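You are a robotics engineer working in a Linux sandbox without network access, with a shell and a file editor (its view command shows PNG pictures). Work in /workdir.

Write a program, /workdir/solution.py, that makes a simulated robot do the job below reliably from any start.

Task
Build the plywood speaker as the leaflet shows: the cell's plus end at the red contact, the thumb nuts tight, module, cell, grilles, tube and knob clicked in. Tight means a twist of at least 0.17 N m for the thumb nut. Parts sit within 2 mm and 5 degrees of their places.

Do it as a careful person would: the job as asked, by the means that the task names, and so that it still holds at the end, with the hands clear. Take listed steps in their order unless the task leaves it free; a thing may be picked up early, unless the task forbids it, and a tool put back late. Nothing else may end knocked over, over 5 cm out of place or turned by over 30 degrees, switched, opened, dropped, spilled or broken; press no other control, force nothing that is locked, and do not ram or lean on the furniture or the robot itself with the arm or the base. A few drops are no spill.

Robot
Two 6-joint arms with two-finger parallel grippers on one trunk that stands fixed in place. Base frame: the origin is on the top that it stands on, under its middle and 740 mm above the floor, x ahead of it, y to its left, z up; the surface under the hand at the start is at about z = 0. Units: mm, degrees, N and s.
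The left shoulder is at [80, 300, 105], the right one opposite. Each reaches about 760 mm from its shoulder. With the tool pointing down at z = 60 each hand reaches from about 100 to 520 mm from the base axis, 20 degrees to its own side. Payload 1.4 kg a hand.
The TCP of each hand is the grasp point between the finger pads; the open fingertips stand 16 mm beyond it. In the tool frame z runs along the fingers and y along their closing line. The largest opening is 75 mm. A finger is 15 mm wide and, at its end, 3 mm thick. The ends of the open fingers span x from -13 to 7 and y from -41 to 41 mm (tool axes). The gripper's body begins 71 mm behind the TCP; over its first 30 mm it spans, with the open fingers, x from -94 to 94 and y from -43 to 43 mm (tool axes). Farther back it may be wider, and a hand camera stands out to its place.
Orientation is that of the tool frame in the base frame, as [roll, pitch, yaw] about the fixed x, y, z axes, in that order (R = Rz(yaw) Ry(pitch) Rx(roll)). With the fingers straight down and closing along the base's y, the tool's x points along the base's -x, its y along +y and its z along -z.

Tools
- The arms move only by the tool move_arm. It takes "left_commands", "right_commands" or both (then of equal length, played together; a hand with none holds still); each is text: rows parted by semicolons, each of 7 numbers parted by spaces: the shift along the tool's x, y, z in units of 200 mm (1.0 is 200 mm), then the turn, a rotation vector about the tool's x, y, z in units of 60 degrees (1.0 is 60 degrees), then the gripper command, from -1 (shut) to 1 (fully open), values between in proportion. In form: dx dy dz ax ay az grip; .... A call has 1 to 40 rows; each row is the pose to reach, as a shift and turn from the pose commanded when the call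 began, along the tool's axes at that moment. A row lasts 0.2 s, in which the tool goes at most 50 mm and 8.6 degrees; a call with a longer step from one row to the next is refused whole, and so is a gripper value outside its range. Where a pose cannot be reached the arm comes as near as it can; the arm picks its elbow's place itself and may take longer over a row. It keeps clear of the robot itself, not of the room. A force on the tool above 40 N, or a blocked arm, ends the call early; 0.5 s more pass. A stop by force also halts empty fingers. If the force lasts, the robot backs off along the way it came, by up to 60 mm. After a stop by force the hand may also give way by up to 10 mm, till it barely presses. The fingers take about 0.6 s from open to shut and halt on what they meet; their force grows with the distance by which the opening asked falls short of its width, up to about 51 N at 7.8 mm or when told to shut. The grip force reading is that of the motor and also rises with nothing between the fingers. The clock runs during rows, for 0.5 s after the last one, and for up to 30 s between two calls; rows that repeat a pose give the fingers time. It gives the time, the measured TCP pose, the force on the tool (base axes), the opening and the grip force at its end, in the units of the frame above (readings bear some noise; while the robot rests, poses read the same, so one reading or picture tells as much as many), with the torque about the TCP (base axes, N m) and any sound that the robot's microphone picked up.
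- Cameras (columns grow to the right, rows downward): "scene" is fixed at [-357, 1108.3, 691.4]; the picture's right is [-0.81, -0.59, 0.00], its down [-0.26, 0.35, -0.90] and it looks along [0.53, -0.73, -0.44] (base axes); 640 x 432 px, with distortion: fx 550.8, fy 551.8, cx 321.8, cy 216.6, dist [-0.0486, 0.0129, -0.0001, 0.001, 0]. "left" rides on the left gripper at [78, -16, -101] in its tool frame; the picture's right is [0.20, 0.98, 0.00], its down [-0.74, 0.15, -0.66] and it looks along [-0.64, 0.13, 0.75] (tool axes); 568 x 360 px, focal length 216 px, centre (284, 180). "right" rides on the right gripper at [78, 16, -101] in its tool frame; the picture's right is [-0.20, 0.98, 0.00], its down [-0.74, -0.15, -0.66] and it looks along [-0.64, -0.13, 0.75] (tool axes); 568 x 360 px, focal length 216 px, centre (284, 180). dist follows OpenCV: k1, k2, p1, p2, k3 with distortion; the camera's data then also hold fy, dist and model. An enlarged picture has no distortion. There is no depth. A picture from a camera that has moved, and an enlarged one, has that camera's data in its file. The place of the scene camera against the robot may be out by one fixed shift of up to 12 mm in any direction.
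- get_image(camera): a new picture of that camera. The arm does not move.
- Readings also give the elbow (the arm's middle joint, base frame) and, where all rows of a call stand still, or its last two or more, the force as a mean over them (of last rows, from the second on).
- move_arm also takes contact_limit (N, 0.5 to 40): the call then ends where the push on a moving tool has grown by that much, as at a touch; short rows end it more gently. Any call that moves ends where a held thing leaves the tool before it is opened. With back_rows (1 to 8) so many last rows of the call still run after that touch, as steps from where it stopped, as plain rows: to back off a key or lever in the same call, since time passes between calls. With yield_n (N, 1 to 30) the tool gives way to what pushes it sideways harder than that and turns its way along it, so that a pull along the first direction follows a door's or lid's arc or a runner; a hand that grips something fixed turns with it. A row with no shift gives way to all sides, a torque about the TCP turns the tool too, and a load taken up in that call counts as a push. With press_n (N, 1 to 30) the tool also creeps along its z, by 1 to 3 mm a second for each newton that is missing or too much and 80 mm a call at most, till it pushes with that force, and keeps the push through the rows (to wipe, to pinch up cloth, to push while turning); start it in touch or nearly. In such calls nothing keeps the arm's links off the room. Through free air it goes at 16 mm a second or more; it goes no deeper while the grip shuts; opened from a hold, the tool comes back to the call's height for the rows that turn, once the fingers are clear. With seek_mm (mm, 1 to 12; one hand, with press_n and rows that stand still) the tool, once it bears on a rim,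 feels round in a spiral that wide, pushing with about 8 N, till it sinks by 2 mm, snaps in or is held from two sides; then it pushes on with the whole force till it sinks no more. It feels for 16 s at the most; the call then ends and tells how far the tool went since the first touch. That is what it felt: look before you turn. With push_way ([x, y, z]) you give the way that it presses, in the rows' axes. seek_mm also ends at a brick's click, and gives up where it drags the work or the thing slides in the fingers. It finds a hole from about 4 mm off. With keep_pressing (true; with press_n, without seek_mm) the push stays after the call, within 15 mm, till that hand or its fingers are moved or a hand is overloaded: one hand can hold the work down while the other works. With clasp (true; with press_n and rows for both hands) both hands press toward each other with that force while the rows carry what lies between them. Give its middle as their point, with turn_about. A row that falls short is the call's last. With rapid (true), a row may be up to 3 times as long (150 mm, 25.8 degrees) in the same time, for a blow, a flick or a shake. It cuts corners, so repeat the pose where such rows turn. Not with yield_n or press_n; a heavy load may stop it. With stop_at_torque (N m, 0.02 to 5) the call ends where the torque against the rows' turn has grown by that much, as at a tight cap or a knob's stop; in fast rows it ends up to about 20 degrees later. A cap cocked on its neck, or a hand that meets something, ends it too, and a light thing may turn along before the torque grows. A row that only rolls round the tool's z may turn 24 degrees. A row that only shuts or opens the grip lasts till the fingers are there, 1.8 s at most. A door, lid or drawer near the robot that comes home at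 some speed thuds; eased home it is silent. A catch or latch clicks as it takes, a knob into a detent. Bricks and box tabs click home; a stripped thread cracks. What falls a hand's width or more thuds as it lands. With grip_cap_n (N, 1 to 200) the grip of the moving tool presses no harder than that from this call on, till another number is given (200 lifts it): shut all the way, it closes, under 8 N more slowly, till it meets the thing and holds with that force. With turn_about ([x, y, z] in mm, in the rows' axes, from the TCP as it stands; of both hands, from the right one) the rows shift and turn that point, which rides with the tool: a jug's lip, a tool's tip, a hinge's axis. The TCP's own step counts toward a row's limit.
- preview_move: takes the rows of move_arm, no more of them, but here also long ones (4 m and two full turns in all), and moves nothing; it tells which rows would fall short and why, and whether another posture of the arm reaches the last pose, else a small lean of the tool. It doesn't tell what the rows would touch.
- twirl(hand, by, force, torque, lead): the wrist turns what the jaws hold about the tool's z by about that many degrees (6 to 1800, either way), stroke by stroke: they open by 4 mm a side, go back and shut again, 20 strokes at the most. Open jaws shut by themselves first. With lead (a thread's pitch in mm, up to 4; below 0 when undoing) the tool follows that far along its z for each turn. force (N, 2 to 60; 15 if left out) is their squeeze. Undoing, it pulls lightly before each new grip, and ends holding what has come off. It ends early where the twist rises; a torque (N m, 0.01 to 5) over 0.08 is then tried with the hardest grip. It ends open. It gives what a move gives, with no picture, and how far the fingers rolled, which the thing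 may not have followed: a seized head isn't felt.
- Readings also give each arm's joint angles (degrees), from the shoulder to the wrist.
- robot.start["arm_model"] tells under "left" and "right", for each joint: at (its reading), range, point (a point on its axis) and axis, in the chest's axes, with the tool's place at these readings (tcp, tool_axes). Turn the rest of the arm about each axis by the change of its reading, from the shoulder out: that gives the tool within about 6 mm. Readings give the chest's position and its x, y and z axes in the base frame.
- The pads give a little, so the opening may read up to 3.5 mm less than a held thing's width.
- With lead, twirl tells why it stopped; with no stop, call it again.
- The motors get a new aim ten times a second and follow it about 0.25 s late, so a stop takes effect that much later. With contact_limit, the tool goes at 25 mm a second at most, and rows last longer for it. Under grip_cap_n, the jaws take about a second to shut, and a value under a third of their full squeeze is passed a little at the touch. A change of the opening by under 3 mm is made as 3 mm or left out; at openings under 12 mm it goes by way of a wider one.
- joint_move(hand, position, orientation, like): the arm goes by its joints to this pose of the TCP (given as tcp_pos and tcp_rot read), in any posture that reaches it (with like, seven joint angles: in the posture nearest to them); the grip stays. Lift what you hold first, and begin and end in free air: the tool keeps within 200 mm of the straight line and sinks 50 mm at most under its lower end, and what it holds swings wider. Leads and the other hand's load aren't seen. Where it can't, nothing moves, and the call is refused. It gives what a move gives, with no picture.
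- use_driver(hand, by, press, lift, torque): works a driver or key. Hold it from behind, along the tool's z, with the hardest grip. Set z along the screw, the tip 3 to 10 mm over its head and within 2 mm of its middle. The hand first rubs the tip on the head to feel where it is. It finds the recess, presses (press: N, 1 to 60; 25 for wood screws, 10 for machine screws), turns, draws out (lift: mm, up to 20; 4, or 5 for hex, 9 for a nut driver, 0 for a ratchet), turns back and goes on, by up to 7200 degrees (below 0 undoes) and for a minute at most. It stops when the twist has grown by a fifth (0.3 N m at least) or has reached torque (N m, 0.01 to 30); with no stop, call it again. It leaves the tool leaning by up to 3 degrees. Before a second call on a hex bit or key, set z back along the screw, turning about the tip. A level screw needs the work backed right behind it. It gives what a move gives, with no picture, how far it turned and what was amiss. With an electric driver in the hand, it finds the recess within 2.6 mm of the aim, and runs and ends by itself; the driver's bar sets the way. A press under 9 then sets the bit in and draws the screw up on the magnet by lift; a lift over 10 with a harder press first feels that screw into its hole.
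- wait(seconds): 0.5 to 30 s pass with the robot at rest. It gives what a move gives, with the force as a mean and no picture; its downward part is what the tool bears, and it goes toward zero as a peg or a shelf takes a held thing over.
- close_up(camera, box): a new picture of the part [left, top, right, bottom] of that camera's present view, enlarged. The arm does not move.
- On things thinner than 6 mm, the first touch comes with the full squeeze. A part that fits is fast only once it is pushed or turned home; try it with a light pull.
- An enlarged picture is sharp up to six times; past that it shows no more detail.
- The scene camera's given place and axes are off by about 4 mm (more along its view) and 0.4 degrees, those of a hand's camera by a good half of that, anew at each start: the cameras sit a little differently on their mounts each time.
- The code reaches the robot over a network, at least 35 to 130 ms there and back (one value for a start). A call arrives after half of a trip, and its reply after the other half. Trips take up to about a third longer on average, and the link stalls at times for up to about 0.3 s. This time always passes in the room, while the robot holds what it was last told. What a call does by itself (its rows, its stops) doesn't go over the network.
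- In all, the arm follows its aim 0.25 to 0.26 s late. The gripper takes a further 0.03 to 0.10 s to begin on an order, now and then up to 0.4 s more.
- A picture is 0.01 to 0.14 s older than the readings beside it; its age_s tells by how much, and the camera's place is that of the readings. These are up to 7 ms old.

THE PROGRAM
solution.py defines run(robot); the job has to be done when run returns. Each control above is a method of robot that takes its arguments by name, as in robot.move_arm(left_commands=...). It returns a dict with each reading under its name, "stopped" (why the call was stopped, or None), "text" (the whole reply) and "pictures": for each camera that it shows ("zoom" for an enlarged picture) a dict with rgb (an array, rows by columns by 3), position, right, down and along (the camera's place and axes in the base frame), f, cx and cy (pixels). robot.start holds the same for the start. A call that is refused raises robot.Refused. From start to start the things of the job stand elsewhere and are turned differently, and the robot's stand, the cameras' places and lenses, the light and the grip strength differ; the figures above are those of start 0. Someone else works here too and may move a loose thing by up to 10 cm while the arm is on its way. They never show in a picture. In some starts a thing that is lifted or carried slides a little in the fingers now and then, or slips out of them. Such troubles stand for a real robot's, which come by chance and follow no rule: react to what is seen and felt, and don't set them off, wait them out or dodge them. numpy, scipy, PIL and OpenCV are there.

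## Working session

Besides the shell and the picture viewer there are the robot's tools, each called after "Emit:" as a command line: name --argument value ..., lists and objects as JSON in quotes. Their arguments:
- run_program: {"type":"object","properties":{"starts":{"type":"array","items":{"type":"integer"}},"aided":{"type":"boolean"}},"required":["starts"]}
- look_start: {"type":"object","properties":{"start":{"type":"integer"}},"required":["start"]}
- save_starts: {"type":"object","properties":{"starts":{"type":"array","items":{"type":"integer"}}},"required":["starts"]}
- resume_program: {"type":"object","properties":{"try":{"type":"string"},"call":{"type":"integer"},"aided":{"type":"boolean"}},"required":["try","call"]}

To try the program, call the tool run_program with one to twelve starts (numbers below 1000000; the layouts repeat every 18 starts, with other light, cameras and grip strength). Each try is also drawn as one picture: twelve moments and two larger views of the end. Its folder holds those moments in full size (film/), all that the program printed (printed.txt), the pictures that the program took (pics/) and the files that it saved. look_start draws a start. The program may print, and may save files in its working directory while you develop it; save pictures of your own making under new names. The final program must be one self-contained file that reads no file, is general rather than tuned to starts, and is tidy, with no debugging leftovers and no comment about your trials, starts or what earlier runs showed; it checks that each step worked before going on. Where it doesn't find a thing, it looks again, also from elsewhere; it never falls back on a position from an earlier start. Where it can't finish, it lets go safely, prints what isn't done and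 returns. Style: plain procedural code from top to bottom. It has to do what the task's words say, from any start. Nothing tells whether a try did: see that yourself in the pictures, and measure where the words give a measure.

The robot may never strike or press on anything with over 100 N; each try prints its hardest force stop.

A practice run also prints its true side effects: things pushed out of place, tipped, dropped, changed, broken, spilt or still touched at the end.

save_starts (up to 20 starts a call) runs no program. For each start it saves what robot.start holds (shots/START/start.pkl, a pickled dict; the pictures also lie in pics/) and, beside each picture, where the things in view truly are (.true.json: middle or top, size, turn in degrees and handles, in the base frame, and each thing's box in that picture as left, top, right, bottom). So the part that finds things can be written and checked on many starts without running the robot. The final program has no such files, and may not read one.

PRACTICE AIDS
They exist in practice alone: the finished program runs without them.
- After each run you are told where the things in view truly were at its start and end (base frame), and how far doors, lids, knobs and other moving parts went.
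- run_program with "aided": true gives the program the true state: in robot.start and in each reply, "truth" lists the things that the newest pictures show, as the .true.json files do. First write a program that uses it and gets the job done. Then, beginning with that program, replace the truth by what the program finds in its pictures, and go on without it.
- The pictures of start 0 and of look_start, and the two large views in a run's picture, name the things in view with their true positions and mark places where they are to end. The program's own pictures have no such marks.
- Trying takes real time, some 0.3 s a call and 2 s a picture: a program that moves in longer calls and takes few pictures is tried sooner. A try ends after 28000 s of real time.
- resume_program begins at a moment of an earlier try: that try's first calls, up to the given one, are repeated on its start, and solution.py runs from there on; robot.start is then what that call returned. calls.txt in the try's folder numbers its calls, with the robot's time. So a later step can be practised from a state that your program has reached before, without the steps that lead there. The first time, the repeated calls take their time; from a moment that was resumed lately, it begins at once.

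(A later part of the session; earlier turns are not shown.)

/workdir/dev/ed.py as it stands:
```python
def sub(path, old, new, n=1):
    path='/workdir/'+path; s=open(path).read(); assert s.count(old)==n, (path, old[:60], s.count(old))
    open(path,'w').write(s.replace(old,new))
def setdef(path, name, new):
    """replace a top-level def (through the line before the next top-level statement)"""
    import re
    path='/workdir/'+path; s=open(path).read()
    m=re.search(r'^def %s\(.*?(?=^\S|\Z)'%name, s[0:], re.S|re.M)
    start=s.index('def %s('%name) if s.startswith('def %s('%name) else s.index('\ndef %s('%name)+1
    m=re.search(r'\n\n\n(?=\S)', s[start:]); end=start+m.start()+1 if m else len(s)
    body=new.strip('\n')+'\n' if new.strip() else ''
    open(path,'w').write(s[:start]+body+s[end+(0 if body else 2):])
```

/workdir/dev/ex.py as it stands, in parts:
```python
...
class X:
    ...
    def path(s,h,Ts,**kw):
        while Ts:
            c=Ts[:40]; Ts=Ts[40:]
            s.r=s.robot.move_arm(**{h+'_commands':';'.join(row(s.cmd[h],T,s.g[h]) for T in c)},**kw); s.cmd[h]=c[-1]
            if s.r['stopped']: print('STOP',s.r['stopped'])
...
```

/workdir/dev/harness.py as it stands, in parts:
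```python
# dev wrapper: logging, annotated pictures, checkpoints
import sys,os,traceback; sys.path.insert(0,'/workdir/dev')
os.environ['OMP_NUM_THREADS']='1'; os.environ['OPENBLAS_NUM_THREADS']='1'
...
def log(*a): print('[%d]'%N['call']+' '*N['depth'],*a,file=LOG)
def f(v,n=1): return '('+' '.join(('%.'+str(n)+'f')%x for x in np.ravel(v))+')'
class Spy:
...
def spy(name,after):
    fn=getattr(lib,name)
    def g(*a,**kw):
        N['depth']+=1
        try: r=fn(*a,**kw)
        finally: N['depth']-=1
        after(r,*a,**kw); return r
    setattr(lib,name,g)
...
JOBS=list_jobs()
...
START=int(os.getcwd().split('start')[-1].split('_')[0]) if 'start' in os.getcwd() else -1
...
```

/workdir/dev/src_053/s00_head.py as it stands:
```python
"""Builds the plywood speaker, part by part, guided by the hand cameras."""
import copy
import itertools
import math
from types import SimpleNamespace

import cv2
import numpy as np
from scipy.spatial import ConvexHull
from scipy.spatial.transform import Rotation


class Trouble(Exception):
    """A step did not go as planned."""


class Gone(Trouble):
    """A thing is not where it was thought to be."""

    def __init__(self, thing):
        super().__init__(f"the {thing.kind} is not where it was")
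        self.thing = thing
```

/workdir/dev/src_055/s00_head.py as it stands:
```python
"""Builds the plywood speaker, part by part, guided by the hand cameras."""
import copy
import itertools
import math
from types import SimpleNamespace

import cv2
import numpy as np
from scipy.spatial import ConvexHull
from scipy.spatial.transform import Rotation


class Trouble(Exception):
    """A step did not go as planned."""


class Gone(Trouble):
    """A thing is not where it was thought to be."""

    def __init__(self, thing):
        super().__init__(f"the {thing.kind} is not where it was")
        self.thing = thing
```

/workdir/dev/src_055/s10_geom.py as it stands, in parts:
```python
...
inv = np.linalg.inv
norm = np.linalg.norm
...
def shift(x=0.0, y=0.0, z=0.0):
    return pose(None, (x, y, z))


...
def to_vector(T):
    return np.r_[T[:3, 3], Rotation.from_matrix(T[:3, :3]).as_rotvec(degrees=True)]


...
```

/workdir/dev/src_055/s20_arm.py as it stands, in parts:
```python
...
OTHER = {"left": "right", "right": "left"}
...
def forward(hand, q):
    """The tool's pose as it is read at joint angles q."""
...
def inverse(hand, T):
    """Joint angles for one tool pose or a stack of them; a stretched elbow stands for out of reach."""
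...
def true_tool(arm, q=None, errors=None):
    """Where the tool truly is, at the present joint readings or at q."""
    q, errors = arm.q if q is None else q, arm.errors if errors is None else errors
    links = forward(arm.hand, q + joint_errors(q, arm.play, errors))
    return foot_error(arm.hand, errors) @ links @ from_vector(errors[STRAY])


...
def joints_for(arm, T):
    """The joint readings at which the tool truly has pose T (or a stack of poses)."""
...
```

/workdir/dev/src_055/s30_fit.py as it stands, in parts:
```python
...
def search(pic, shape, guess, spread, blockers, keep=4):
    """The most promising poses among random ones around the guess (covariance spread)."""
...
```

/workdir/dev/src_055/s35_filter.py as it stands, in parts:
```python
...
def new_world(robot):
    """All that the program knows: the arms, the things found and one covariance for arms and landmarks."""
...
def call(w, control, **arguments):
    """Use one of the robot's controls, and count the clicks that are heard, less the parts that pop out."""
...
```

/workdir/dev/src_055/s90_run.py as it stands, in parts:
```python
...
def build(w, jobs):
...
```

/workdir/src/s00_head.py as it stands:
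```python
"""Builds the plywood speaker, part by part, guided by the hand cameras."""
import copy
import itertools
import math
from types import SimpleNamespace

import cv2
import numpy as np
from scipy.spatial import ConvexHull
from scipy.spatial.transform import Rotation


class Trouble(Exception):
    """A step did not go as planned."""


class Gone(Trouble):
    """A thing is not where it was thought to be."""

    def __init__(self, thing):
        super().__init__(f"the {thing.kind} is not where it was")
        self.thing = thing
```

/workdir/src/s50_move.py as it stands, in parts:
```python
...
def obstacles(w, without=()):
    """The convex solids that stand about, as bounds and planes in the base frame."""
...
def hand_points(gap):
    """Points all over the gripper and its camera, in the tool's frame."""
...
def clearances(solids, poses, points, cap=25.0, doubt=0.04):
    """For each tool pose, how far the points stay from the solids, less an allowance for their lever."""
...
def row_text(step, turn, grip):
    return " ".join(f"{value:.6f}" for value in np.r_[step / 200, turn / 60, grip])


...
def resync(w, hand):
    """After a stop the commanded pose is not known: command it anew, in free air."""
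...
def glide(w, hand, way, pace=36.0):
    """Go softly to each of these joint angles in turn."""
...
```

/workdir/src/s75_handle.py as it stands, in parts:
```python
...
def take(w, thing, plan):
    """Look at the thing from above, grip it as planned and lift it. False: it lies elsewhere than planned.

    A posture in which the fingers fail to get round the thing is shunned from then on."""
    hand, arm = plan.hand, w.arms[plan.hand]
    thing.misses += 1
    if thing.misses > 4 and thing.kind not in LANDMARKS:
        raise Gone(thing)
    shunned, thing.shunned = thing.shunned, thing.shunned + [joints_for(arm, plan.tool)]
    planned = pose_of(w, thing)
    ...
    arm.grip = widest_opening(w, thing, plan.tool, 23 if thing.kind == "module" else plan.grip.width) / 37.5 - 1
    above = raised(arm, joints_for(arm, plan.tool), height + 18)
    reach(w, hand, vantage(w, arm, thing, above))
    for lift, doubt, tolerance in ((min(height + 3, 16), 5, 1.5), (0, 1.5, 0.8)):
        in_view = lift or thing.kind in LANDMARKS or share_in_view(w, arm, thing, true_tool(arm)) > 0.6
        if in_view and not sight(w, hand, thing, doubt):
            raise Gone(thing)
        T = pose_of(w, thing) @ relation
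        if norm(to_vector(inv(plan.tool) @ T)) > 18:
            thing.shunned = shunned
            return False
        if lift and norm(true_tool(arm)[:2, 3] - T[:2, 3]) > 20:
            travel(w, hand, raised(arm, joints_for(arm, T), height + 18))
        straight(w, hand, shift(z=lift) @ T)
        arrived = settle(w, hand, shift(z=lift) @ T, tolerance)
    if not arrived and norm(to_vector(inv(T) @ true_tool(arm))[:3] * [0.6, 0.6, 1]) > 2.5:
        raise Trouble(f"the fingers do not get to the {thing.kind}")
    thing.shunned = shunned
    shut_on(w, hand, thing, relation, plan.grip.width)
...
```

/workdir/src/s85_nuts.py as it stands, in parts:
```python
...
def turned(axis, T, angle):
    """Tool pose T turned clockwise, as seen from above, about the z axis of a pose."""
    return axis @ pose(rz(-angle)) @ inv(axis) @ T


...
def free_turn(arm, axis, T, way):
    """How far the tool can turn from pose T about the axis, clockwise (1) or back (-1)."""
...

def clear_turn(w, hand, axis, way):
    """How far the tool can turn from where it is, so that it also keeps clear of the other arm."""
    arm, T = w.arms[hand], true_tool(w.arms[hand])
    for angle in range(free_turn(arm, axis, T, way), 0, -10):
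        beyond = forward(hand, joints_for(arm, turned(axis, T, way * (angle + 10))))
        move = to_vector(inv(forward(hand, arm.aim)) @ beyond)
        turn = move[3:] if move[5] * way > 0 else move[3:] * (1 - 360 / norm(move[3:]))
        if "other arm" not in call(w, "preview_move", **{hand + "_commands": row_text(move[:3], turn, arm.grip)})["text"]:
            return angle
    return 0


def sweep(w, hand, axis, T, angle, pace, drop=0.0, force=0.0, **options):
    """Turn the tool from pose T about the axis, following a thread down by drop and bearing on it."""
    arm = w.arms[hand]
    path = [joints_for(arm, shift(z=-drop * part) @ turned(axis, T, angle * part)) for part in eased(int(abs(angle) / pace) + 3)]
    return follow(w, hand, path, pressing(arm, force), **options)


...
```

```bash
cd /workdir && export OMP_NUM_THREADS=1 && python3 - <<'E'
import sys; sys.path.insert(0,'/workdir/dev')
from ed import sub,setdef
sub('src/s75_handle.py','''        if norm(to_vector(inv(plan.tool) @ T)) > 18:
            thing.shunned = shunned
''','''        free = clearances(obstacles(w, [thing]), T[None], hand_points(plan.grip.width + 4), 8)[0]
        if norm(to_vector(inv(plan.tool) @ T)) > 18 or free < -0.5 and thing.misses == 1:
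            thing.shunned = shunned
''')
sub('src/s75_handle.py','False: it lies elsewhere than planned.','False: the plan does not suit the way it lies.')
E
sed -n '/^def take(/,/^def shut_on/p' src/s75_handle.py | head -8; grep -n "misses" src/*.py | grep -v "misses\[" | cut -c1-170
cat > solution.py <<'E'
import sys; sys.path.insert(0,'/workdir/dev')
from harness import *
N['mute']=1
spy('clear_turn',lambda r,w,h,ax,way:log('clear_turn',way,r,'of',free_turn(w.arms[h],ax,true_tool(w.arms[h]),way)))
spy('take',lambda r,*a:log('take',r))
def run(robot):
    nuts=[j for j in JOBS if j.kind=='nut']
    JOBS[:]=[j for j in JOBS if j.kind in('cell','module')] if START==189 else [j for j in JOBS if j.kind=='panel']+nuts[1:2]
    w=new_world(Spy(robot))
    try: lib.build(w,JOBS)
    except Exception: log('PRINT CRASH',traceback.format_exc()); raise
    finally: log('END t=%.0f wall %.0f'%(w.reading['t'],time.time()-T0))
E
grep -n "def list_jobs" -A28 src/s80_fit_in.py | cut -d- -f2- | cut -c1-170
```

```text
def take(w, thing, plan):
    """Look at the thing from above, grip it as planned and lift it. False: the plan does not suit the way it lies.

    A posture in which the fingers fail to get round the thing is shunned from then on."""
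    hand, arm = plan.hand, w.arms[plan.hand]
    thing.misses += 1
    if thing.misses > 4 and thing.kind not in LANDMARKS:
        raise Gone(thing)
src/s50_move.py:281:    misses = []
src/s50_move.py:284:        misses.append(norm(miss))
src/s60_see.py:4:    return SimpleNamespace(kind=kind, frame=frame, pose=T, merit=0.0, done=False, shunned=[], misses=0, seat=None, home=None)
src/s75_handle.py:170:    thing.misses += 1
src/s75_handle.py:171:    if thing.misses > 4 and thing.kind not in LANDMARKS:
src/s75_handle.py:186:        if norm(to_vector(inv(plan.tool) @ T)) > 18 or free < -0.5 and thing.misses == 1:
src/s75_handle.py:213:    thing.seat, thing.home, thing.misses = None, None, 0
src/s80_fit_in.py:197:        thing.misses = 0
src/s80_fit_in.py:200:    thing.misses += 1
src/s80_fit_in.py:201:    raise Gone(thing) if thing.misses > 2 else Trouble(f"the {thing.kind} is not seen in its place")
11:def list_jobs():
    """The parts in the leaflet's order."""
    jobs = [job("cell", pose(ry(90), (0, 22, -35)), 16, 6.5, (0, 0, 0), (0.1, 0.4, 0.3), 0.5, press=(9.1, 0)),
            job("module", shift(0, -24, -20.4), 5, 2, (0, -10, 0), (0.2, 0.3, 0.35), 0.4, press=(12, 7.5))]
    jobs += [job("partition", shift(x, 0, 0), 45.7, 0, (0, 0, -46), (0.6, 0.3, 0.5), 0.35) for x in (44, -44)]
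    jobs += [job("panel", shift(0, 0, 5), 15, 0, (0, 0, -5), (0.5, 0.8, 2.0), 0.6)]
    jobs += [job("nut", shift(123 * a, 40 * b, 20), 10, 5.5, (0, 0, -15), (0.3, 0.3, 0.02)) for a, b in CORNERS]
    jobs += [job("driver", shift(x, 0, 11), 28, 0, (0, 0, -20), (0.4, 0.4, 0.02), 0.8) for x in (84, -84)]
    jobs += [job("grille", shift(x, 0, 15), 6, 2, (0, 0, -10), (0.5, 0.5, 0.02), press=(0, 53)) for x in (84, -84)]
    return jobs + [job("knob", shift(0, -24, 23.3), 12, 2, (0, 0, -16), (0.3, 0.3, 0.02), press=(0, 0)),
                   job("tube", shift(0, 22, 12), 23, 2, (0, 0, -30), (0.3, 0.3, 0.02), press=(0, 21.5))]


def misfit(w, thing, seat, foot):
    """How far the thing's leading point is from where it is in the seat, in the cabinet's axes."""
    return apply(inv(w.marks["cabinet"].pose) @ pose_of(w, thing), foot) - apply(seat, foot)


def watch(w, thing, seat):
    """See the cabinet and the held thing together."""
    hand, cabinet = thing.frame, w.marks["cabinet"]
    seen = "cabinet" in look(w, hand)
    points = np.vstack([corners_of(thing, pose_of(w, thing)), corners_of(thing, cabinet.pose @ seat)])
    pic = zoom_on(w, hand, points, 14, 3.5)
    if not (track(w, pic, "cabinet") or seen or thing.kind == "panel"):
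        raise Gone(cabinet)
    measure_held(w, hand, pic)
```

```bash
cd /workdir && python3 - <<'E'
import sys; sys.path.insert(0,'/workdir/dev')
from ed import sub,setdef
sub('src/s75_handle.py','''        free = clearances(obstacles(w, [thing]), T[None], hand_points(plan.grip.width + 4), 8)[0]
        if norm(to_vector(inv(plan.tool) @ T)) > 18 or free < -0.5 and thing.misses == 1:
''','''        crowded = lift and clearances(obstacles(w, [thing]), T[None], hand_points(plan.grip.width + 4), 8)[0] < -0.5
        if norm(to_vector(inv(plan.tool) @ T)) > 18 or crowded and thing.misses == 1:
''')
E
python3 -c "
import sys; sys.path.insert(0,'dev'); import lib; print('ok')"
```

```text
ok
```

Emit:
run_program --starts '[189,190]' --aided true

```text
start 189: the program ran to its end; ended at 208 s after 146 calls; force stops 0; side effects: none; picture: runs/058_start189/film.png
truly, at the start (base frame, mm): speaker cabinet middle [260.0, 73.0, 49.0], turned -90.0 degrees; speaker front panel middle [410.0, 73.0, 24.0], turned -90.0 degrees; partition middle [340.0, 273.0, 34.0], turned -90.0 degrees; loudspeaker driver middle [448.0, 273.0, 28.0], turned -90.0 degrees; partition middle [340.0, 333.0, 34.0], turned -90.0 degrees; loudspeaker driver middle [465.0, 430.0, 28.0], turned 70.0 degrees; amplifier module middle [230.0, 278.0, 39.0], turned -90.0 degrees; rechargeable cell middle [243.0, 372.0, 21.0], turned -121.0 degrees; thumb nut middle [221.0, -91.0, 19.0], turned 65.0 degrees; thumb nut middle [286.0, -88.0, 19.0], turned -74.0 degrees; thumb nut middle [237.0, -247.0, 19.0], turned -29.0 degrees; thumb nut middle [305.0, -199.0, 19.0], turned -173.0 degrees; grille middle [440.0, -132.0, 16.0], turned -90.0 degrees; grille middle [486.0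, -254.0, 16.0], turned -31.0 degrees; bass tube middle [375.0, -178.0, 26.0], turned -64.0 degrees; round knob middle [378.0, -236.0, 19.0], turned 70.0 degrees
truly, at the end (base frame, mm): speaker cabinet middle [240.0, 81.0, 49.0], turned -90.0 degrees; speaker front panel middle [410.0, 73.0, 24.0], turned -90.0 degrees; partition middle [340.0, 273.0, 34.0], turned -90.0 degrees; loudspeaker driver middle [448.0, 273.0, 28.0], turned -90.0 degrees; partition middle [340.0, 333.0, 34.0], turned -90.0 degrees; loudspeaker driver middle [465.0, 430.0, 28.0], turned 70.0 degrees; amplifier module middle [216.0, 81.0, 69.0], turned -90.0 degrees; rechargeable cell middle [262.0, 81.0, 37.0], turned -90.0 degrees; thumb nut middle [221.0, -91.0, 19.0], turned 65.0 degrees; thumb nut middle [286.0, -88.0, 19.0], turned -74.0 degrees; thumb nut middle [237.0, -247.0, 19.0], turned -29.0 degrees; thumb nut middle [305.0, -199.0, 19.0], turned -173.0 degrees; grille middle [440.0, -132.0, 16.0], turned -90.0 degrees; grille middle [486.0, -254.0, 16.0], turned -31.0 degrees; bass tube middle [375.0, -178.0, 26.0], turned -64.0 degrees; round knob middle [378.0, -236.0, 19.0], turned 70.0 degrees

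start 190: the program ran to its end; ended at 443 s after 415 calls; force stops 0; side effects: none; picture: runs/058_start190/film.png
truly, at the start (base frame, mm): speaker cabinet middle [233.0, 53.0, 49.0], turned -86.0 degrees; speaker front panel middle [360.0, 23.0, 24.0], turned -90.0 degrees; loudspeaker driver middle [398.0, 223.0, 28.0], turned -90.0 degrees; partition middle [290.0, 283.0, 34.0], turned -90.0 degrees; loudspeaker driver middle [301.0, 342.0, 28.0], turned 108.0 degrees; rechargeable cell middle [140.0, 335.0, 20.0], turned 66.0 degrees; thumb nut middle [205.0, -138.0, 19.0], turned 166.0 degrees; thumb nut middle [230.0, -177.0, 19.0], turned -90.0 degrees; thumb nut middle [166.0, -282.0, 19.0], turned -139.0 degrees; thumb nut middle [255.0, -271.0, 19.0], turned -21.0 degrees; grille middle [418.0, -180.0, 16.0], turned -145.0 degrees; grille middle [431.0, -305.0, 16.0], turned -140.0 degrees; bass tube middle [300.0, -182.0, 26.0], turned -90.0 degrees; round knob middle [300.0, -252.0, 19.0], turned -90.0 degrees; folded grey t-shirt middle [314.0, -541.0, 29.0], turned -89.0 degrees; folded grey t-shirt middle [331.0, -536.0, 9.0], turned -91.0 degrees
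truly, at the end (base frame, mm): speaker cabinet middle [200.0, 35.0, 49.0], turned -94.0 degrees; speaker front panel middle [201.0, 35.0, 74.0], turned -94.0 degrees; partition middle [290.0, 223.0, 34.0], turned -90.0 degrees; loudspeaker driver middle [398.0, 223.0, 28.0], turned -90.0 degrees; partition middle [290.0, 283.0, 34.0], turned -90.0 degrees; loudspeaker driver middle [301.0, 342.0, 28.0], turned 109.0 degrees; amplifier module middle [180.0, 228.0, 39.0], turned -90.0 degrees; rechargeable cell middle [140.0, 335.0, 20.0], turned 66.0 degrees; thumb nut middle [249.0, 155.0, 83.0], turned 139.0 degrees; thumb nut middle [230.0, -177.0, 19.0], turned -90.0 degrees; thumb nut middle [166.0, -282.0, 19.0], turned -139.0 degrees; thumb nut middle [255.0, -271.0, 19.0], turned -21.0 degrees; grille middle [418.0, -180.0, 16.0], turned -144.0 degrees; grille middle [431.0, -305.0, 16.0], turned -140.0 degrees; bass tube middle [300.0, -182.0, 26.0], turned -90.0 degrees; round knob middle [300.0, -252.0, 19.0], turned -90.0 degrees
```

```bash
cd /workdir && cp dev/solution_055.py solution.py; grep -E "PLAN|take |PRINT|open_to 0|FINAL|END|!" runs/058_start189/log.txt | cut -c1-160; echo; grep -E "PLAN|take |PRINT|clear_turn|tighten|FINAL|END|!" runs/058_start190/log.txt | cut -c1-200
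```

```text
[54] PLAN cabinet (263 72 71) left cost 0.6 lean 0 stop None t=47
[60]  open_to 0 gap 5.5 force 54
[62] take True
[74] PLAN cell (243 371 21) left cost 13.8 lean 21 stop None t=104
[88]  open_to 0 gap 16.8 force 54
[90] take True
[104]     ! move_arm None ['heard: snap'] 
[110] FINAL cell (-0.04 -0.11 1.94)(0.0 -0.5 -0.2)
[110] PRINT in its place: cell
[110] PLAN module (230 276 21) left cost 1.0 lean 0 stop None t=154
[118]  open_to 0 gap 12.0 force 54
[120] take True
[137]     ! move_arm None ['heard: snap'] 
[143] FINAL module (0.00 -0.04 -0.16)(-0.1 -0.2 -0.0)
[143] PRINT in its place: module
[146] END t=208 wall 475

[54] PLAN cabinet (233 53 71) left cost 0.5 lean 1 stop None t=42
[63] take True
[74] PLAN panel (360 21 26) left cost 1.3 lean 1 stop None t=99
[83] take True
[109] PRINT in its place: panel
[109] PLAN nut (203 -138 26) right cost 11.7 lean 15 stop None t=142
[121] take True
[161]      ! preview_move None ['every row is in reach'] 
[161]  clear_turn -1 110 of 110
[167]     ! preview_move None ['left hand would fall short: row 1 (row 1: the arm would meet the other arm; short by 1.0 mm and 73.0 degrees; another posture of the arm reaches the last pose)'] 
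[168]     ! preview_move None ['left hand would fall short: row 1 (row 1: the arm would meet the other arm; short by 1.0 mm and 63.0 degrees; another posture of the arm reaches the last pose)'] 
[169]     ! preview_move None ['left hand would fall short: row 1 (row 1: the arm would meet the other arm; short by 2.0 mm and 53.0 degrees; another posture of the arm reaches the last pose)'] 
[170]     ! preview_move None ['left hand would fall short: row 1 (row 1: the arm would meet the other arm; short by 1.0 mm and 42.0 degrees; another posture of the arm reaches the last pose)'] 
[171]     ! preview_move None ['left hand would fall short: row 1 (row 1: the arm would meet the other arm; short by 1.0 mm and 32.0 degrees; another posture of the arm reaches the last pose)'] 
[172]     ! preview_move None ['left hand would fall short: row 1 (row 1: the arm would meet the other arm; short by 1.0 mm and 21.0 degrees; another posture of the arm reaches the last pose)'] 
[173]     ! preview_move None ['left hand would fall short: row 1 (row 1: the arm would meet the other arm; short by 1.0 mm and 11.0 degrees; no clear posture reaches the last pose from here; it does 
[174]     ! preview_move None ['every row is in reach'] 
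[174] clear_turn 1 150 of 220
[177]      ! preview_move None ['every row is in reach'] 
[177]  clear_turn -1 145 of 145
[188]     ! preview_move None ['left hand would fall short: row 1 (row 1: the arm would meet the other arm; short by 1.0 mm and 77.0 degrees; another posture of the arm reaches the last pose)'] 
[189]     ! preview_move None ['left hand would fall short: row 1 (row 1: the arm would meet the other arm; short by 1.0 mm and 67.0 degrees; another posture of the arm reaches the last pose)'] 
[190]     ! preview_move None ['left hand would fall short: row 1 (row 1: the arm would meet the other arm; short by 1.0 mm and 56.0 degrees; another posture of the arm reaches the last pose)'] 
[191]     ! preview_move None ['left hand would fall short: row 1 (row 1: the arm would meet the other arm; short by 1.0 mm and 47.0 degrees; another posture of the arm reaches the last pose)'] 
[192]     ! preview_move None ['left hand would fall short: row 1 (row 1: the arm would meet the other arm; short by 1.0 mm and 36.0 degrees; another posture of the arm reaches the last pose)'] 
[193]     ! preview_move None ['left hand would fall short: row 1 (row 1: the arm would meet the other arm; short by 1.0 mm and 25.0 degrees; another posture of the arm reaches the last pose)'] 
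[194]     ! preview_move None ['left hand would fall short: row 1 (row 1: the arm would meet the other arm; short by 0.0 mm and 14.0 degrees; no clear posture reaches the last pose from here; it does 
[195]     ! preview_move None ['every row is in reach'] 
[195] clear_turn 1 150 of 220
[198]      ! preview_move None ['every row is in reach'] 
[198]  clear_turn -1 150 of 150
[205]     ! preview_move None ['left hand would fall short: row 1 (row 1: the arm would meet the other arm; short by 1.0 mm and 78.0 degrees; another posture of the arm reaches the last pose)'] 
[206]     ! preview_move None ['left hand would fall short: row 1 (row 1: the arm would meet the other arm; short by 1.0 mm and 68.0 degrees; another posture of the arm reaches the last pose)'] 
[207]     ! preview_move None ['left hand would fall short: row 1 (row 1: the arm would meet the other arm; short by 1.0 mm and 58.0 degrees; another posture of the arm reaches the last pose)'] 
[208]     ! preview_move None ['left hand would fall short: row 1 (row 1: the arm would meet the other arm; short by 1.0 mm and 48.0 degrees; another posture of the arm reaches the last pose)'] 
[209]     ! preview_move None ['left hand would fall short: row 1 (row 1: the arm would meet the other arm; short by 1.0 mm and 37.0 degrees; another posture of the arm reaches the last pose)'] 
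[210]     ! preview_move None ['left hand would fall short: row 1 (row 1: the arm would meet the other arm; short by 1.0 mm and 27.0 degrees; another posture of the arm reaches the last pose)'] 
[211]     ! preview_move None ['left hand would fall short: row 1 (row 1: the arm would meet the other arm; short by 0.0 mm and 17.0 degrees; no clear posture reaches the last pose from here; it does 
[212]     ! preview_move None ['left hand would fall short: row 1 (row 1: the arm would meet the other arm; short by 0.0 mm and 6.0 degrees; no clear posture reaches the last pose from here; it does w
[213]     ! preview_move None ['every row is in reach'] 
[213] clear_turn 1 140 of 220
[216]      ! preview_move None ['every row is in reach'] 
[216]  clear_turn -1 140 of 140
[222]     ! preview_move None ['left hand would fall short: row 1 (row 1: the arm would meet the other arm; short by 1.0 mm and 75.0 degrees; another posture of the arm reaches the last pose)'] 
[223]     ! preview_move None ['left hand would fall short: row 1 (row 1: the arm would meet the other arm; short by 1.0 mm and 65.0 degrees; another posture of the arm reaches the last pose)'] 
[224]     ! preview_move None ['left hand would fall short: row 1 (row 1: the arm would meet the other arm; short by 1.0 mm and 55.0 degrees; another posture of the arm reaches the last pose)'] 
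[225]     ! preview_move None ['left hand would fall short: row 1 (row 1: the arm would meet the other arm; short by 1.0 mm and 44.0 degrees; another posture of the arm reaches the last pose)'] 
[226]     ! preview_move None ['left hand would fall short: row 1 (row 1: the arm would meet the other arm; short by 1.0 mm and 35.0 degrees; another posture of the arm reaches the last pose)'] 
[227]     ! preview_move None ['left hand would fall short: row 1 (row 1: the arm would meet the other arm; short by 1.0 mm and 23.0 degrees; another posture of the arm reaches the last pose)'] 
[228]     ! preview_move None ['left hand would fall short: row 1 (row 1: the arm would meet the other arm; short by 0.0 mm and 13.0 degrees; no clear posture reaches the last pose from here; it does 
[229]     ! preview_move None ['every row is in reach'] 
[229] clear_turn 1 150 of 220
[232]      ! preview_move None ['every row is in reach'] 
[232]  clear_turn -1 150 of 150
[239]     ! preview_move None ['left hand would fall short: row 1 (row 1: the arm would meet the other arm; short by 2.0 mm and 73.0 degrees; another posture of the arm reaches the last pose)'] 
[240]     ! preview_move None ['left hand would fall short: row 1 (row 1: the arm would meet the other arm; short by 1.0 mm and 63.0 degrees; another posture of the arm reaches the last pose)'] 
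[241]     ! preview_move None ['left hand would fall short: row 1 (row 1: the arm would meet the other arm; short by 2.0 mm and 52.0 degrees; another posture of the arm reaches the last pose)'] 
[242]     ! preview_move None ['left hand would fall short: row 1 (row 1: the arm would meet the other arm; short by 1.0 mm and 42.0 degrees; another posture of the arm reaches the last pose)'] 
[243]     ! preview_move None ['left hand would fall short: row 1 (row 1: the arm would meet the other arm; short by 1.0 mm and 32.0 degrees; another posture of the arm reaches the last pose)'] 
[244]     ! preview_move None ['left hand would fall short: row 1 (row 1: the arm would meet the other arm; short by 1.0 mm and 21.0 degrees; another posture of the arm reaches the last pose)'] 
[245]     ! preview_move None ['left hand would fall short: row 1 (row 1: the arm would meet the other arm; short by 1.0 mm and 10.0 degrees; no clear posture reaches the last pose from here; it does 
[246]     ! preview_move None ['every row is in reach'] 
[246] clear_turn 1 150 of 220
[249]      ! preview_move None ['every row is in reach'] 
[249]  clear_turn -1 150 of 150
[258]     ! preview_move None ['left hand would fall short: row 1 (row 1: the arm would meet the other arm; short by 2.0 mm and 70.0 degrees; another posture of the arm reaches the last pose)'] 
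[259]     ! preview_move None ['left hand would fall short: row 1 (row 1: the arm would meet the other arm; short by 2.0 mm and 59.0 degrees; another posture of the arm reaches the last pose)'] 
[260]     ! preview_move None ['left hand would fall short: row 1 (row 1: the arm would meet the other arm; short by 1.0 mm and 49.0 degrees; another posture of the arm reaches the last pose)'] 
[261]     ! preview_move None ['left hand would fall short: row 1 (row 1: the arm would meet the other arm; short by 1.0 mm and 38.0 degrees; another posture of the arm reaches the last pose)'] 
[262]     ! preview_move None ['left hand would fall short: row 1 (row 1: the arm would meet the other arm; short by 1.0 mm and 28.0 degrees; another posture of the arm reaches the last pose)'] 
[263]     ! preview_move None ['left hand would fall short: row 1 (row 1: the arm would meet the other arm; short by 1.0 mm and 18.0 degrees; another posture of the arm reaches the last pose)'] 
[264]     ! preview_move None ['left hand would fall short: row 1 (row 1: the arm would meet the other arm; short by 1.0 mm and 6.0 degrees; no clear posture reaches the last pose from here; it does w
[265]     ! preview_move None ['every row is in reach'] 
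[265] clear_turn 1 150 of 220
[268]      ! preview_move None ['every row is in reach'] 
[268]  clear_turn -1 150 of 150
[278]     ! preview_move None ['left hand would fall short: row 1 (row 1: the arm would meet the other arm; short by 1.0 mm and 64.0 degrees; another posture of the arm reaches the last pose)'] 
[279]     ! preview_move None ['left hand would fall short: row 1 (row 1: the arm would meet the other arm; short by 1.0 mm and 52.0 degrees; another posture of the arm reaches the last pose)'] 
[280]     ! preview_move None ['left hand would fall short: row 1 (row 1: the arm would meet the other arm; short by 1.0 mm and 43.0 degrees; another posture of the arm reaches the last pose)'] 
[281]     ! preview_move None ['left hand would fall short: row 1 (row 1: the arm would meet the other arm; short by 1.0 mm and 32.0 degrees; another posture of the arm reaches the last pose)'] 
[282]     ! preview_move None ['left hand would fall short: row 1 (row 1: the arm would meet the other arm; short by 1.0 mm and 21.0 degrees; another posture of the arm reaches the last pose)'] 
[283]     ! preview_move None ['left hand would fall short: row 1 (row 1: the arm would meet the other arm; short by 1.0 mm and 10.0 degrees; no clear posture reaches the last pose from here; it does 
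[284]     ! preview_move None ['every row is in reach'] 
[284] clear_turn 1 160 of 220
[287]      ! preview_move None ['every row is in reach'] 
[287]  clear_turn -1 160 of 160
[294]     ! preview_move None ['left hand would fall short: row 1 (row 1: the arm would meet the other arm; short by 1.0 mm and 62.0 degrees; another posture of the arm reaches the last pose)'] 
[295]     ! preview_move None ['left hand would fall short: row 1 (row 1: the arm would meet the other arm; short by 1.0 mm and 51.0 degrees; another posture of the arm reaches the last pose)'] 
[296]     ! preview_move None ['left hand would fall short: row 1 (row 1: the arm would meet the other arm; short by 1.0 mm and 41.0 degrees; another posture of the arm reaches the last pose)'] 
[297]     ! preview_move None ['left hand would fall short: row 1 (row 1: the arm would meet the other arm; short by 1.0 mm and 30.0 degrees; another posture of the arm reaches the last pose)'] 
[298]     ! preview_move None ['left hand would fall short: row 1 (row 1: the arm would meet the other arm; short by 0.0 mm and 19.0 degrees; another posture of the arm reaches the last pose)'] 
[299]     ! preview_move None ['left hand would fall short: row 1 (row 1: the arm would meet the other arm; short by 0.0 mm and 9.0 degrees; no clear posture reaches the last pose from here; it does w
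[300]     ! preview_move None ['every row is in reach'] 
[300] clear_turn 1 160 of 220
[303]      ! preview_move None ['every row is in reach'] 
[303]  clear_turn -1 160 of 160
[310]     ! preview_move None ['left hand would fall short: row 1 (row 1: the arm would meet the other arm; short by 1.0 mm and 55.0 degrees; another posture of the arm reaches the last pose)'] 
[311]     ! preview_move None ['left hand would fall short: row 1 (row 1: the arm would meet the other arm; short by 1.0 mm and 45.0 degrees; another posture of the arm reaches the last pose)'] 
[312]     ! preview_move None ['left hand would fall short: row 1 (row 1: the arm would meet the other arm; short by 1.0 mm and 34.0 degrees; another posture of the arm reaches the last pose)'] 
[313]     ! preview_move None ['left hand would fall short: row 1 (row 1: the arm would meet the other arm; short by 1.0 mm and 24.0 degrees; another posture of the arm reaches the last pose)'] 
[314]     ! preview_move None ['left hand would fall short: row 1 (row 1: the arm would meet the other arm; short by 0.0 mm and 12.0 degrees; another posture of the arm reaches the last pose)'] 
[315]     ! preview_move None ['every row is in reach'] 
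[315] clear_turn 1 170 of 220
[318]      ! preview_move None ['every row is in reach'] 
[318]  clear_turn -1 170 of 170
[324]     ! preview_move None ['left hand would fall short: row 1 (row 1: the arm would meet the other arm; short by 1.0 mm and 53.0 degrees; another posture of the arm reaches the last pose)'] 
[325]     ! preview_move None ['left hand would fall short: row 1 (row 1: the arm would meet the other arm; short by 1.0 mm and 42.0 degrees; another posture of the arm reaches the last pose)'] 
[326]     ! preview_move None ['left hand would fall short: row 1 (row 1: the arm would meet the other arm; short by 1.0 mm and 31.0 degrees; another posture of the arm reaches the last pose)'] 
[327]     ! preview_move None ['left hand would fall short: row 1 (row 1: the arm would meet the other arm; short by 0.0 mm and 21.0 degrees; another posture of the arm reaches the last pose)'] 
[328]     ! preview_move None ['left hand would fall short: row 1 (row 1: the arm would meet the other arm; short by 0.0 mm and 9.0 degrees; another posture of the arm reaches the last pose)'] 
[329]     ! preview_move None ['every row is in reach'] 
[329] clear_turn 1 170 of 220
[332]      ! preview_move None ['every row is in reach'] 
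[332]  clear_turn -1 170 of 170
[338]     ! preview_move None ['left hand would fall short: row 1 (row 1: the arm would meet the other arm; short by 1.0 mm and 53.0 degrees; another posture of the arm reaches the last pose)'] 
[339]     ! preview_move None ['left hand would fall short: row 1 (row 1: the arm would meet the other arm; short by 1.0 mm and 42.0 degrees; another posture of the arm reaches the last pose)'] 
[340]     ! preview_move None ['left hand would fall short: row 1 (row 1: the arm would meet the other arm; short by 1.0 mm and 31.0 degrees; another posture of the arm reaches the last pose)'] 
[341]     ! preview_move None ['left hand would fall short: row 1 (row 1: the arm would meet the other arm; short by 0.0 mm and 21.0 degrees; another posture of the arm reaches the last pose)'] 
[342]     ! preview_move None ['left hand would fall short: row 1 (row 1: the arm would meet the other arm; short by 0.0 mm and 10.0 degrees; no clear posture reaches the last pose from here; it does 
[343]     ! preview_move None ['every row is in reach'] 
[343] clear_turn 1 170 of 220
[346]      ! preview_move None ['every row is in reach'] 
[346]  clear_turn -1 165 of 165
[352]     ! preview_move None ['left hand would fall short: row 1 (row 1: the arm would meet the other arm; short by 1.0 mm and 54.0 degrees; another posture of the arm reaches the last pose)'] 
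[353]     ! preview_move None ['left hand would fall short: row 1 (row 1: the arm would meet the other arm; short by 1.0 mm and 43.0 degrees; another posture of the arm reaches the last pose)'] 
[354]     ! preview_move None ['left hand would fall short: row 1 (row 1: the arm would meet the other arm; short by 1.0 mm and 32.0 degrees; another posture of the arm reaches the last pose)'] 
[355]     ! preview_move None ['left hand would fall short: row 1 (row 1: the arm would meet the other arm; short by 0.0 mm and 22.0 degrees; another posture of the arm reaches the last pose)'] 
[356]     ! preview_move None ['left hand would fall short: row 1 (row 1: the arm would meet the other arm; short by 0.0 mm and 11.0 degrees; another posture of the arm reaches the last pose)'] 
[357]     ! preview_move None ['every row is in reach'] 
[357] clear_turn 1 170 of 220
[360]      ! preview_move None ['every row is in reach'] 
[360]  clear_turn -1 170 of 170
[367]     ! preview_move None ['left hand would fall short: row 1 (row 1: the arm would meet the other arm; short by 1.0 mm and 51.0 degrees; another posture of the arm reaches the last pose)'] 
[368]     ! preview_move None ['left hand would fall short: row 1 (row 1: the arm would meet the other arm; short by 1.0 mm and 40.0 degrees; another posture of the arm reaches the last pose)'] 
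[369]     ! preview_move None ['every row is in reach'] 
[369] clear_turn 1 200 of 220
[372]      ! preview_move None ['every row is in reach'] 
[372]  clear_turn -1 200 of 200
[373]     ! move_arm None ['left hand out of reach, approached as far as the arm can: row 2 (row 2: the arm would meet the other arm; short by 0.0 mm and 10.0 degrees)'] 
[379]     ! preview_move None ['every row is in reach'] 
[379] clear_turn 1 35 of 35
[382]      ! preview_move None ['left hand would fall short: row 1 (row 1: the arm would meet the other arm; short by 4.0 mm and 197.0 degrees; another posture of the arm reaches the last pose)'] 
[383]      ! preview_move None ['left hand would fall short: row 1 (row 1: the arm would meet the other arm; short by 4.0 mm and 186.0 degrees; another posture of the arm reaches the last pose)'] 
[384]      ! preview_move None ['left hand would fall short: row 1 (row 1: the arm would meet the other arm; short by 4.0 mm and 175.0 degrees; another posture of the arm reaches the last pose)'] 
[385]      ! preview_move None ['left hand would fall short: row 1 (row 1: the arm would meet the other arm; short by 4.0 mm and 165.0 degrees; another posture of the arm reaches the last pose)'] 
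[386]      ! preview_move None ['every row is in reach'] 
[386]  clear_turn -1 180 of 220
[392]     ! preview_move None ['every row is in reach'] 
[392] clear_turn 1 180 of 180
[393]    ! move_arm stopped in row 9 (left hand): the torque grew by the amount asked; the commanded pose is now the measured one [] 
[396]      ! preview_move None ['every row is in reach'] 
[396]  clear_turn -1 95 of 95
[404]      ! preview_move None ['every row is in reach'] 
[404]  clear_turn 1 220 of 220
[408] tighten 0.44 0.29/0.40 0.43/0.43 0.45/0.48 cab (200.2 34.4 70.3) -94.5
[413] FINAL nut (-0.01 -0.14 1.00)(0.4 -0.3 -0.0)
[413] PRINT in its place: nut
[415] END t=443 wall 1213
```

```bash
cd /workdir && export OMP_NUM_THREADS=1 && python3 - <<'E'
import sys; sys.path.insert(0,'/workdir/dev')
from ed import sub,setdef
setdef('src/s85_nuts.py','clear_turn','''def clear_turn(w, hand, axis, way):
    """How far the tool can turn from where it is, so that it also keeps clear of the other arm."""
    arm, T = w.arms[hand], true_tool(w.arms[hand])
    angle = free_turn(arm, axis, T, way)
    beyond = forward(hand, joints_for(arm, turned(axis, T, way * (angle + 10))))
    move = to_vector(inv(forward(hand, arm.aim)) @ beyond)
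    turn = move[3:] if move[5] * way > 0 else move[3:] * (1 - 360 / norm(move[3:]))
    preview = call(w, "preview_move", **{hand + "_commands": row_text(move[:3], turn, arm.grip)})
    short = re.search(r"other arm; short by [\\d.]+ mm and (\\d+)", preview["text"])
    return max(angle - int(short[1]) - 3, 0) if short else angle
''')
sub('src/s00_head.py','import math\n','import math\nimport re\n')
E
sed -n '/^def clear_turn/,/^def sweep/p' src/s85_nuts.py
cat > solution.py <<'E'
import sys; sys.path.insert(0,'/workdir/dev')
from harness import *
def probe(robot):
    w=new_world(Spy(robot))
    up=lambda h,q,z: inverse(h,shift(z=z)@forward(h,q))
    for work in ('left','right'):
        hold=OTHER[work]; A,B=w.arms[work],w.arms[hold]; B.grip=-1; A.grip=-0.4
        qr=up(hold,np.array([53,4,102,74,91,32.]),12); ql=up(work,np.array([37,-1,104,78,88,5.]),8)
        glide(w,work,[up(work,ql,30)+[-15,0,0,0,0,0]]); glide(w,hold,[up(hold,qr,20),qr]); glide(w,work,[ql])
        for k in range(5):
            axis=shift(*true_tool(A)[:3,3])
            for way in (-1,1):
                T=true_tool(A); a=clear_turn(w,work,axis,way)
                r=sweep(w,work,axis,T,way*a,17,rapid=True); log(work,way,a,'of',free_turn(A,axis,T,way),r,f(A.q,0))
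                if not A.sure: resync(w,work)
            if k==2: glide(w,hold,[B.q+[-3,0,0,0,0,0]])
        glide(w,work,[up(work,ql,30)+[-25,0,0,0,0,0]]); glide(w,hold,[up(hold,qr,30)+[-35,0,0,0,0,0]])
def run(robot):
    try: probe(robot)
    except Exception: log(traceback.format_exc())
E
```

```text
def clear_turn(w, hand, axis, way):
    """How far the tool can turn from where it is, so that it also keeps clear of the other arm."""
    arm, T = w.arms[hand], true_tool(w.arms[hand])
    angle = free_turn(arm, axis, T, way)
    beyond = forward(hand, joints_for(arm, turned(axis, T, way * (angle + 10))))
    move = to_vector(inv(forward(hand, arm.aim)) @ beyond)
    turn = move[3:] if move[5] * way > 0 else move[3:] * (1 - 360 / norm(move[3:]))
    preview = call(w, "preview_move", **{hand + "_commands": row_text(move[:3], turn, arm.grip)})
    short = re.search(r"other arm; short by [\d.]+ mm and (\d+)", preview["text"])
    return max(angle - int(short[1]) - 3, 0) if short else angle


def sweep(w, hand, axis, T, angle, pace, drop=0.0, force=0.0, **options):
```

Emit:
run_program --starts '[190]' --aided true

```text
start 190: the program ran to its end; ended at 113 s after 54 calls; force stops 0; side effects: none; picture: runs/059_start190/film.png
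truly, at the start (base frame, mm): speaker cabinet middle [233.0, 53.0, 49.0], turned -86.0 degrees; speaker front panel middle [360.0, 23.0, 24.0], turned -90.0 degrees; loudspeaker driver middle [398.0, 223.0, 28.0], turned -90.0 degrees; partition middle [290.0, 283.0, 34.0], turned -90.0 degrees; loudspeaker driver middle [301.0, 342.0, 28.0], turned 108.0 degrees; rechargeable cell middle [140.0, 335.0, 20.0], turned 66.0 degrees; thumb nut middle [205.0, -138.0, 19.0], turned 166.0 degrees; thumb nut middle [230.0, -177.0, 19.0], turned -90.0 degrees; thumb nut middle [166.0, -282.0, 19.0], turned -139.0 degrees; thumb nut middle [255.0, -271.0, 19.0], turned -21.0 degrees; grille middle [418.0, -180.0, 16.0], turned -145.0 degrees; grille middle [431.0, -305.0, 16.0], turned -140.0 degrees; bass tube middle [300.0, -182.0, 26.0], turned -90.0 degrees; round knob middle [300.0, -252.0, 19.0], turned -90.0 degrees; folded grey t-shirt middle [314.0, -541.0, 29.0], turned -89.0 degrees; folded grey t-shirt middle [331.0, -536.0, 9.0], turned -91.0 degrees
truly, at the end (base frame, mm): speaker cabinet middle [233.0, 53.0, 49.0], turned -86.0 degrees; speaker front panel middle [360.0, 23.0, 24.0], turned -90.0 degrees; partition middle [290.0, 223.0, 34.0], turned -90.0 degrees; loudspeaker driver middle [398.0, 223.0, 28.0], turned -90.0 degrees; partition middle [290.0, 283.0, 34.0], turned -90.0 degrees; loudspeaker driver middle [301.0, 342.0, 28.0], turned 108.0 degrees; amplifier module middle [180.0, 228.0, 39.0], turned -90.0 degrees; rechargeable cell middle [140.0, 335.0, 20.0], turned 66.0 degrees; thumb nut middle [205.0, -138.0, 19.0], turned 166.0 degrees; thumb nut middle [230.0, -177.0, 19.0], turned -90.0 degrees; thumb nut middle [166.0, -282.0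, 19.0], turned -139.0 degrees; thumb nut middle [255.0, -271.0, 19.0], turned -21.0 degrees; grille middle [418.0, -180.0, 16.0], turned -145.0 degrees; grille middle [431.0, -305.0, 16.0], turned -140.0 degrees; bass tube middle [300.0, -182.0, 26.0], turned -90.0 degrees; round knob middle [300.0, -252.0, 19.0], turned -90.0 degrees
```

```bash
cd /workdir && cp dev/solution_055.py solution.py; grep -v preview_move runs/059_start190/log.txt | cut -c1-200
```

```text
[5] left -1 105 of 105 None (28 -18 116 78 90 101)
[8] left 1 152 of 220 None (45 -1 102 82 89 -34)
[10] left -1 155 of 155 None (29 -18 116 78 90 104)
[12] left 1 153 of 220 None (45 -1 101 82 89 -32)
[14] left -1 150 of 150 None (28 -18 115 78 90 101)
[16] left 1 153 of 220 None (45 -1 100 84 89 -35)
[19] left -1 155 of 155 None (29 -18 115 79 91 104)
[21] left 1 220 of 220 None (53 -9 107 86 93 -92)
[23] left -1 220 of 220 None (29 -19 114 80 91 104)
[25] left 1 190 of 190 None (50 -4 101 87 91 -65)
[32] right -1 47 of 125 None (45 -1 102 82 90 -34)
[35] right 1 155 of 155 None (28 -18 116 78 90 104)
[37] right -1 159 of 220 None (45 -1 102 82 89 -37)
[39] right 1 155 of 155 None (27 -18 115 78 90 100)
[41] right -1 157 of 220 None (45 -1 100 84 89 -40)
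[43] right 1 160 of 160 None (28 -19 115 79 91 103)
[46] right -1 220 of 220 None (52 -9 108 86 93 -92)
[48] right 1 220 of 220 None (28 -19 114 79 91 103)
[50] right -1 220 of 220 None (52 -9 107 87 93 -92)
[52] right 1 220 of 220 None (28 -19 114 80 91 104)
```

```bash
cd /workdir; ls; ls dev | head -80; ls src; cmp solution.py dev/solution_055.py && echo same
```

```text
dev
pics
runs
shots
solution.py
src
start0
v
__pycache__
ba.py
boardfit.py
build.py
cabT.pkl
cabfit.py
cal.py
cal2.py
carve.py
crop.py
dm.py
dmf.py
drop.py
ed.py
ex.py
fing.py
harness.py
id2.py
id3.py
id4.py
id5.py
ident.py
kin.py
lg.sh
lib.py
mem.py
mont.py
near.py
parts.py
pfit.py
probe2.pkl
probe2.py
qs.py
selfcol.py
short.py
show.py
show2.py
solution_055.py
src_042
src_049
src_051
src_053
src_055
st.sh
st_cab.py
t_allplans.py
t_alt.py
t_bd.py
t_bd2.py
t_bd3.py
t_cab.py
t_col.py
t_dr.py
t_drv.py
t_fall.py
t_flip.py
t_flip2.py
t_flip3.py
t_flipk.py
t_knob.py
t_lift.py
t_one.py
t_own.py
t_pass.py
t_pass2.py
t_plan.py
t_q.py
t_rest.py
t_scan.py
t_slide.py
t_small.py
t_survey.py
t_sv.py
toss.py
truth.py
wrap.sh
s00_head.py
s10_geom.py
s20_arm.py
s30_fit.py
s35_filter.py
s40_shapes.py
s45_colours.py
s50_move.py
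s60_see.py
s65_survey.py
s70_plan.py
s75_handle.py
s77_pass.py
s78_search.py
s80_fit_in.py
s85_nuts.py
s90_run.py
same
```

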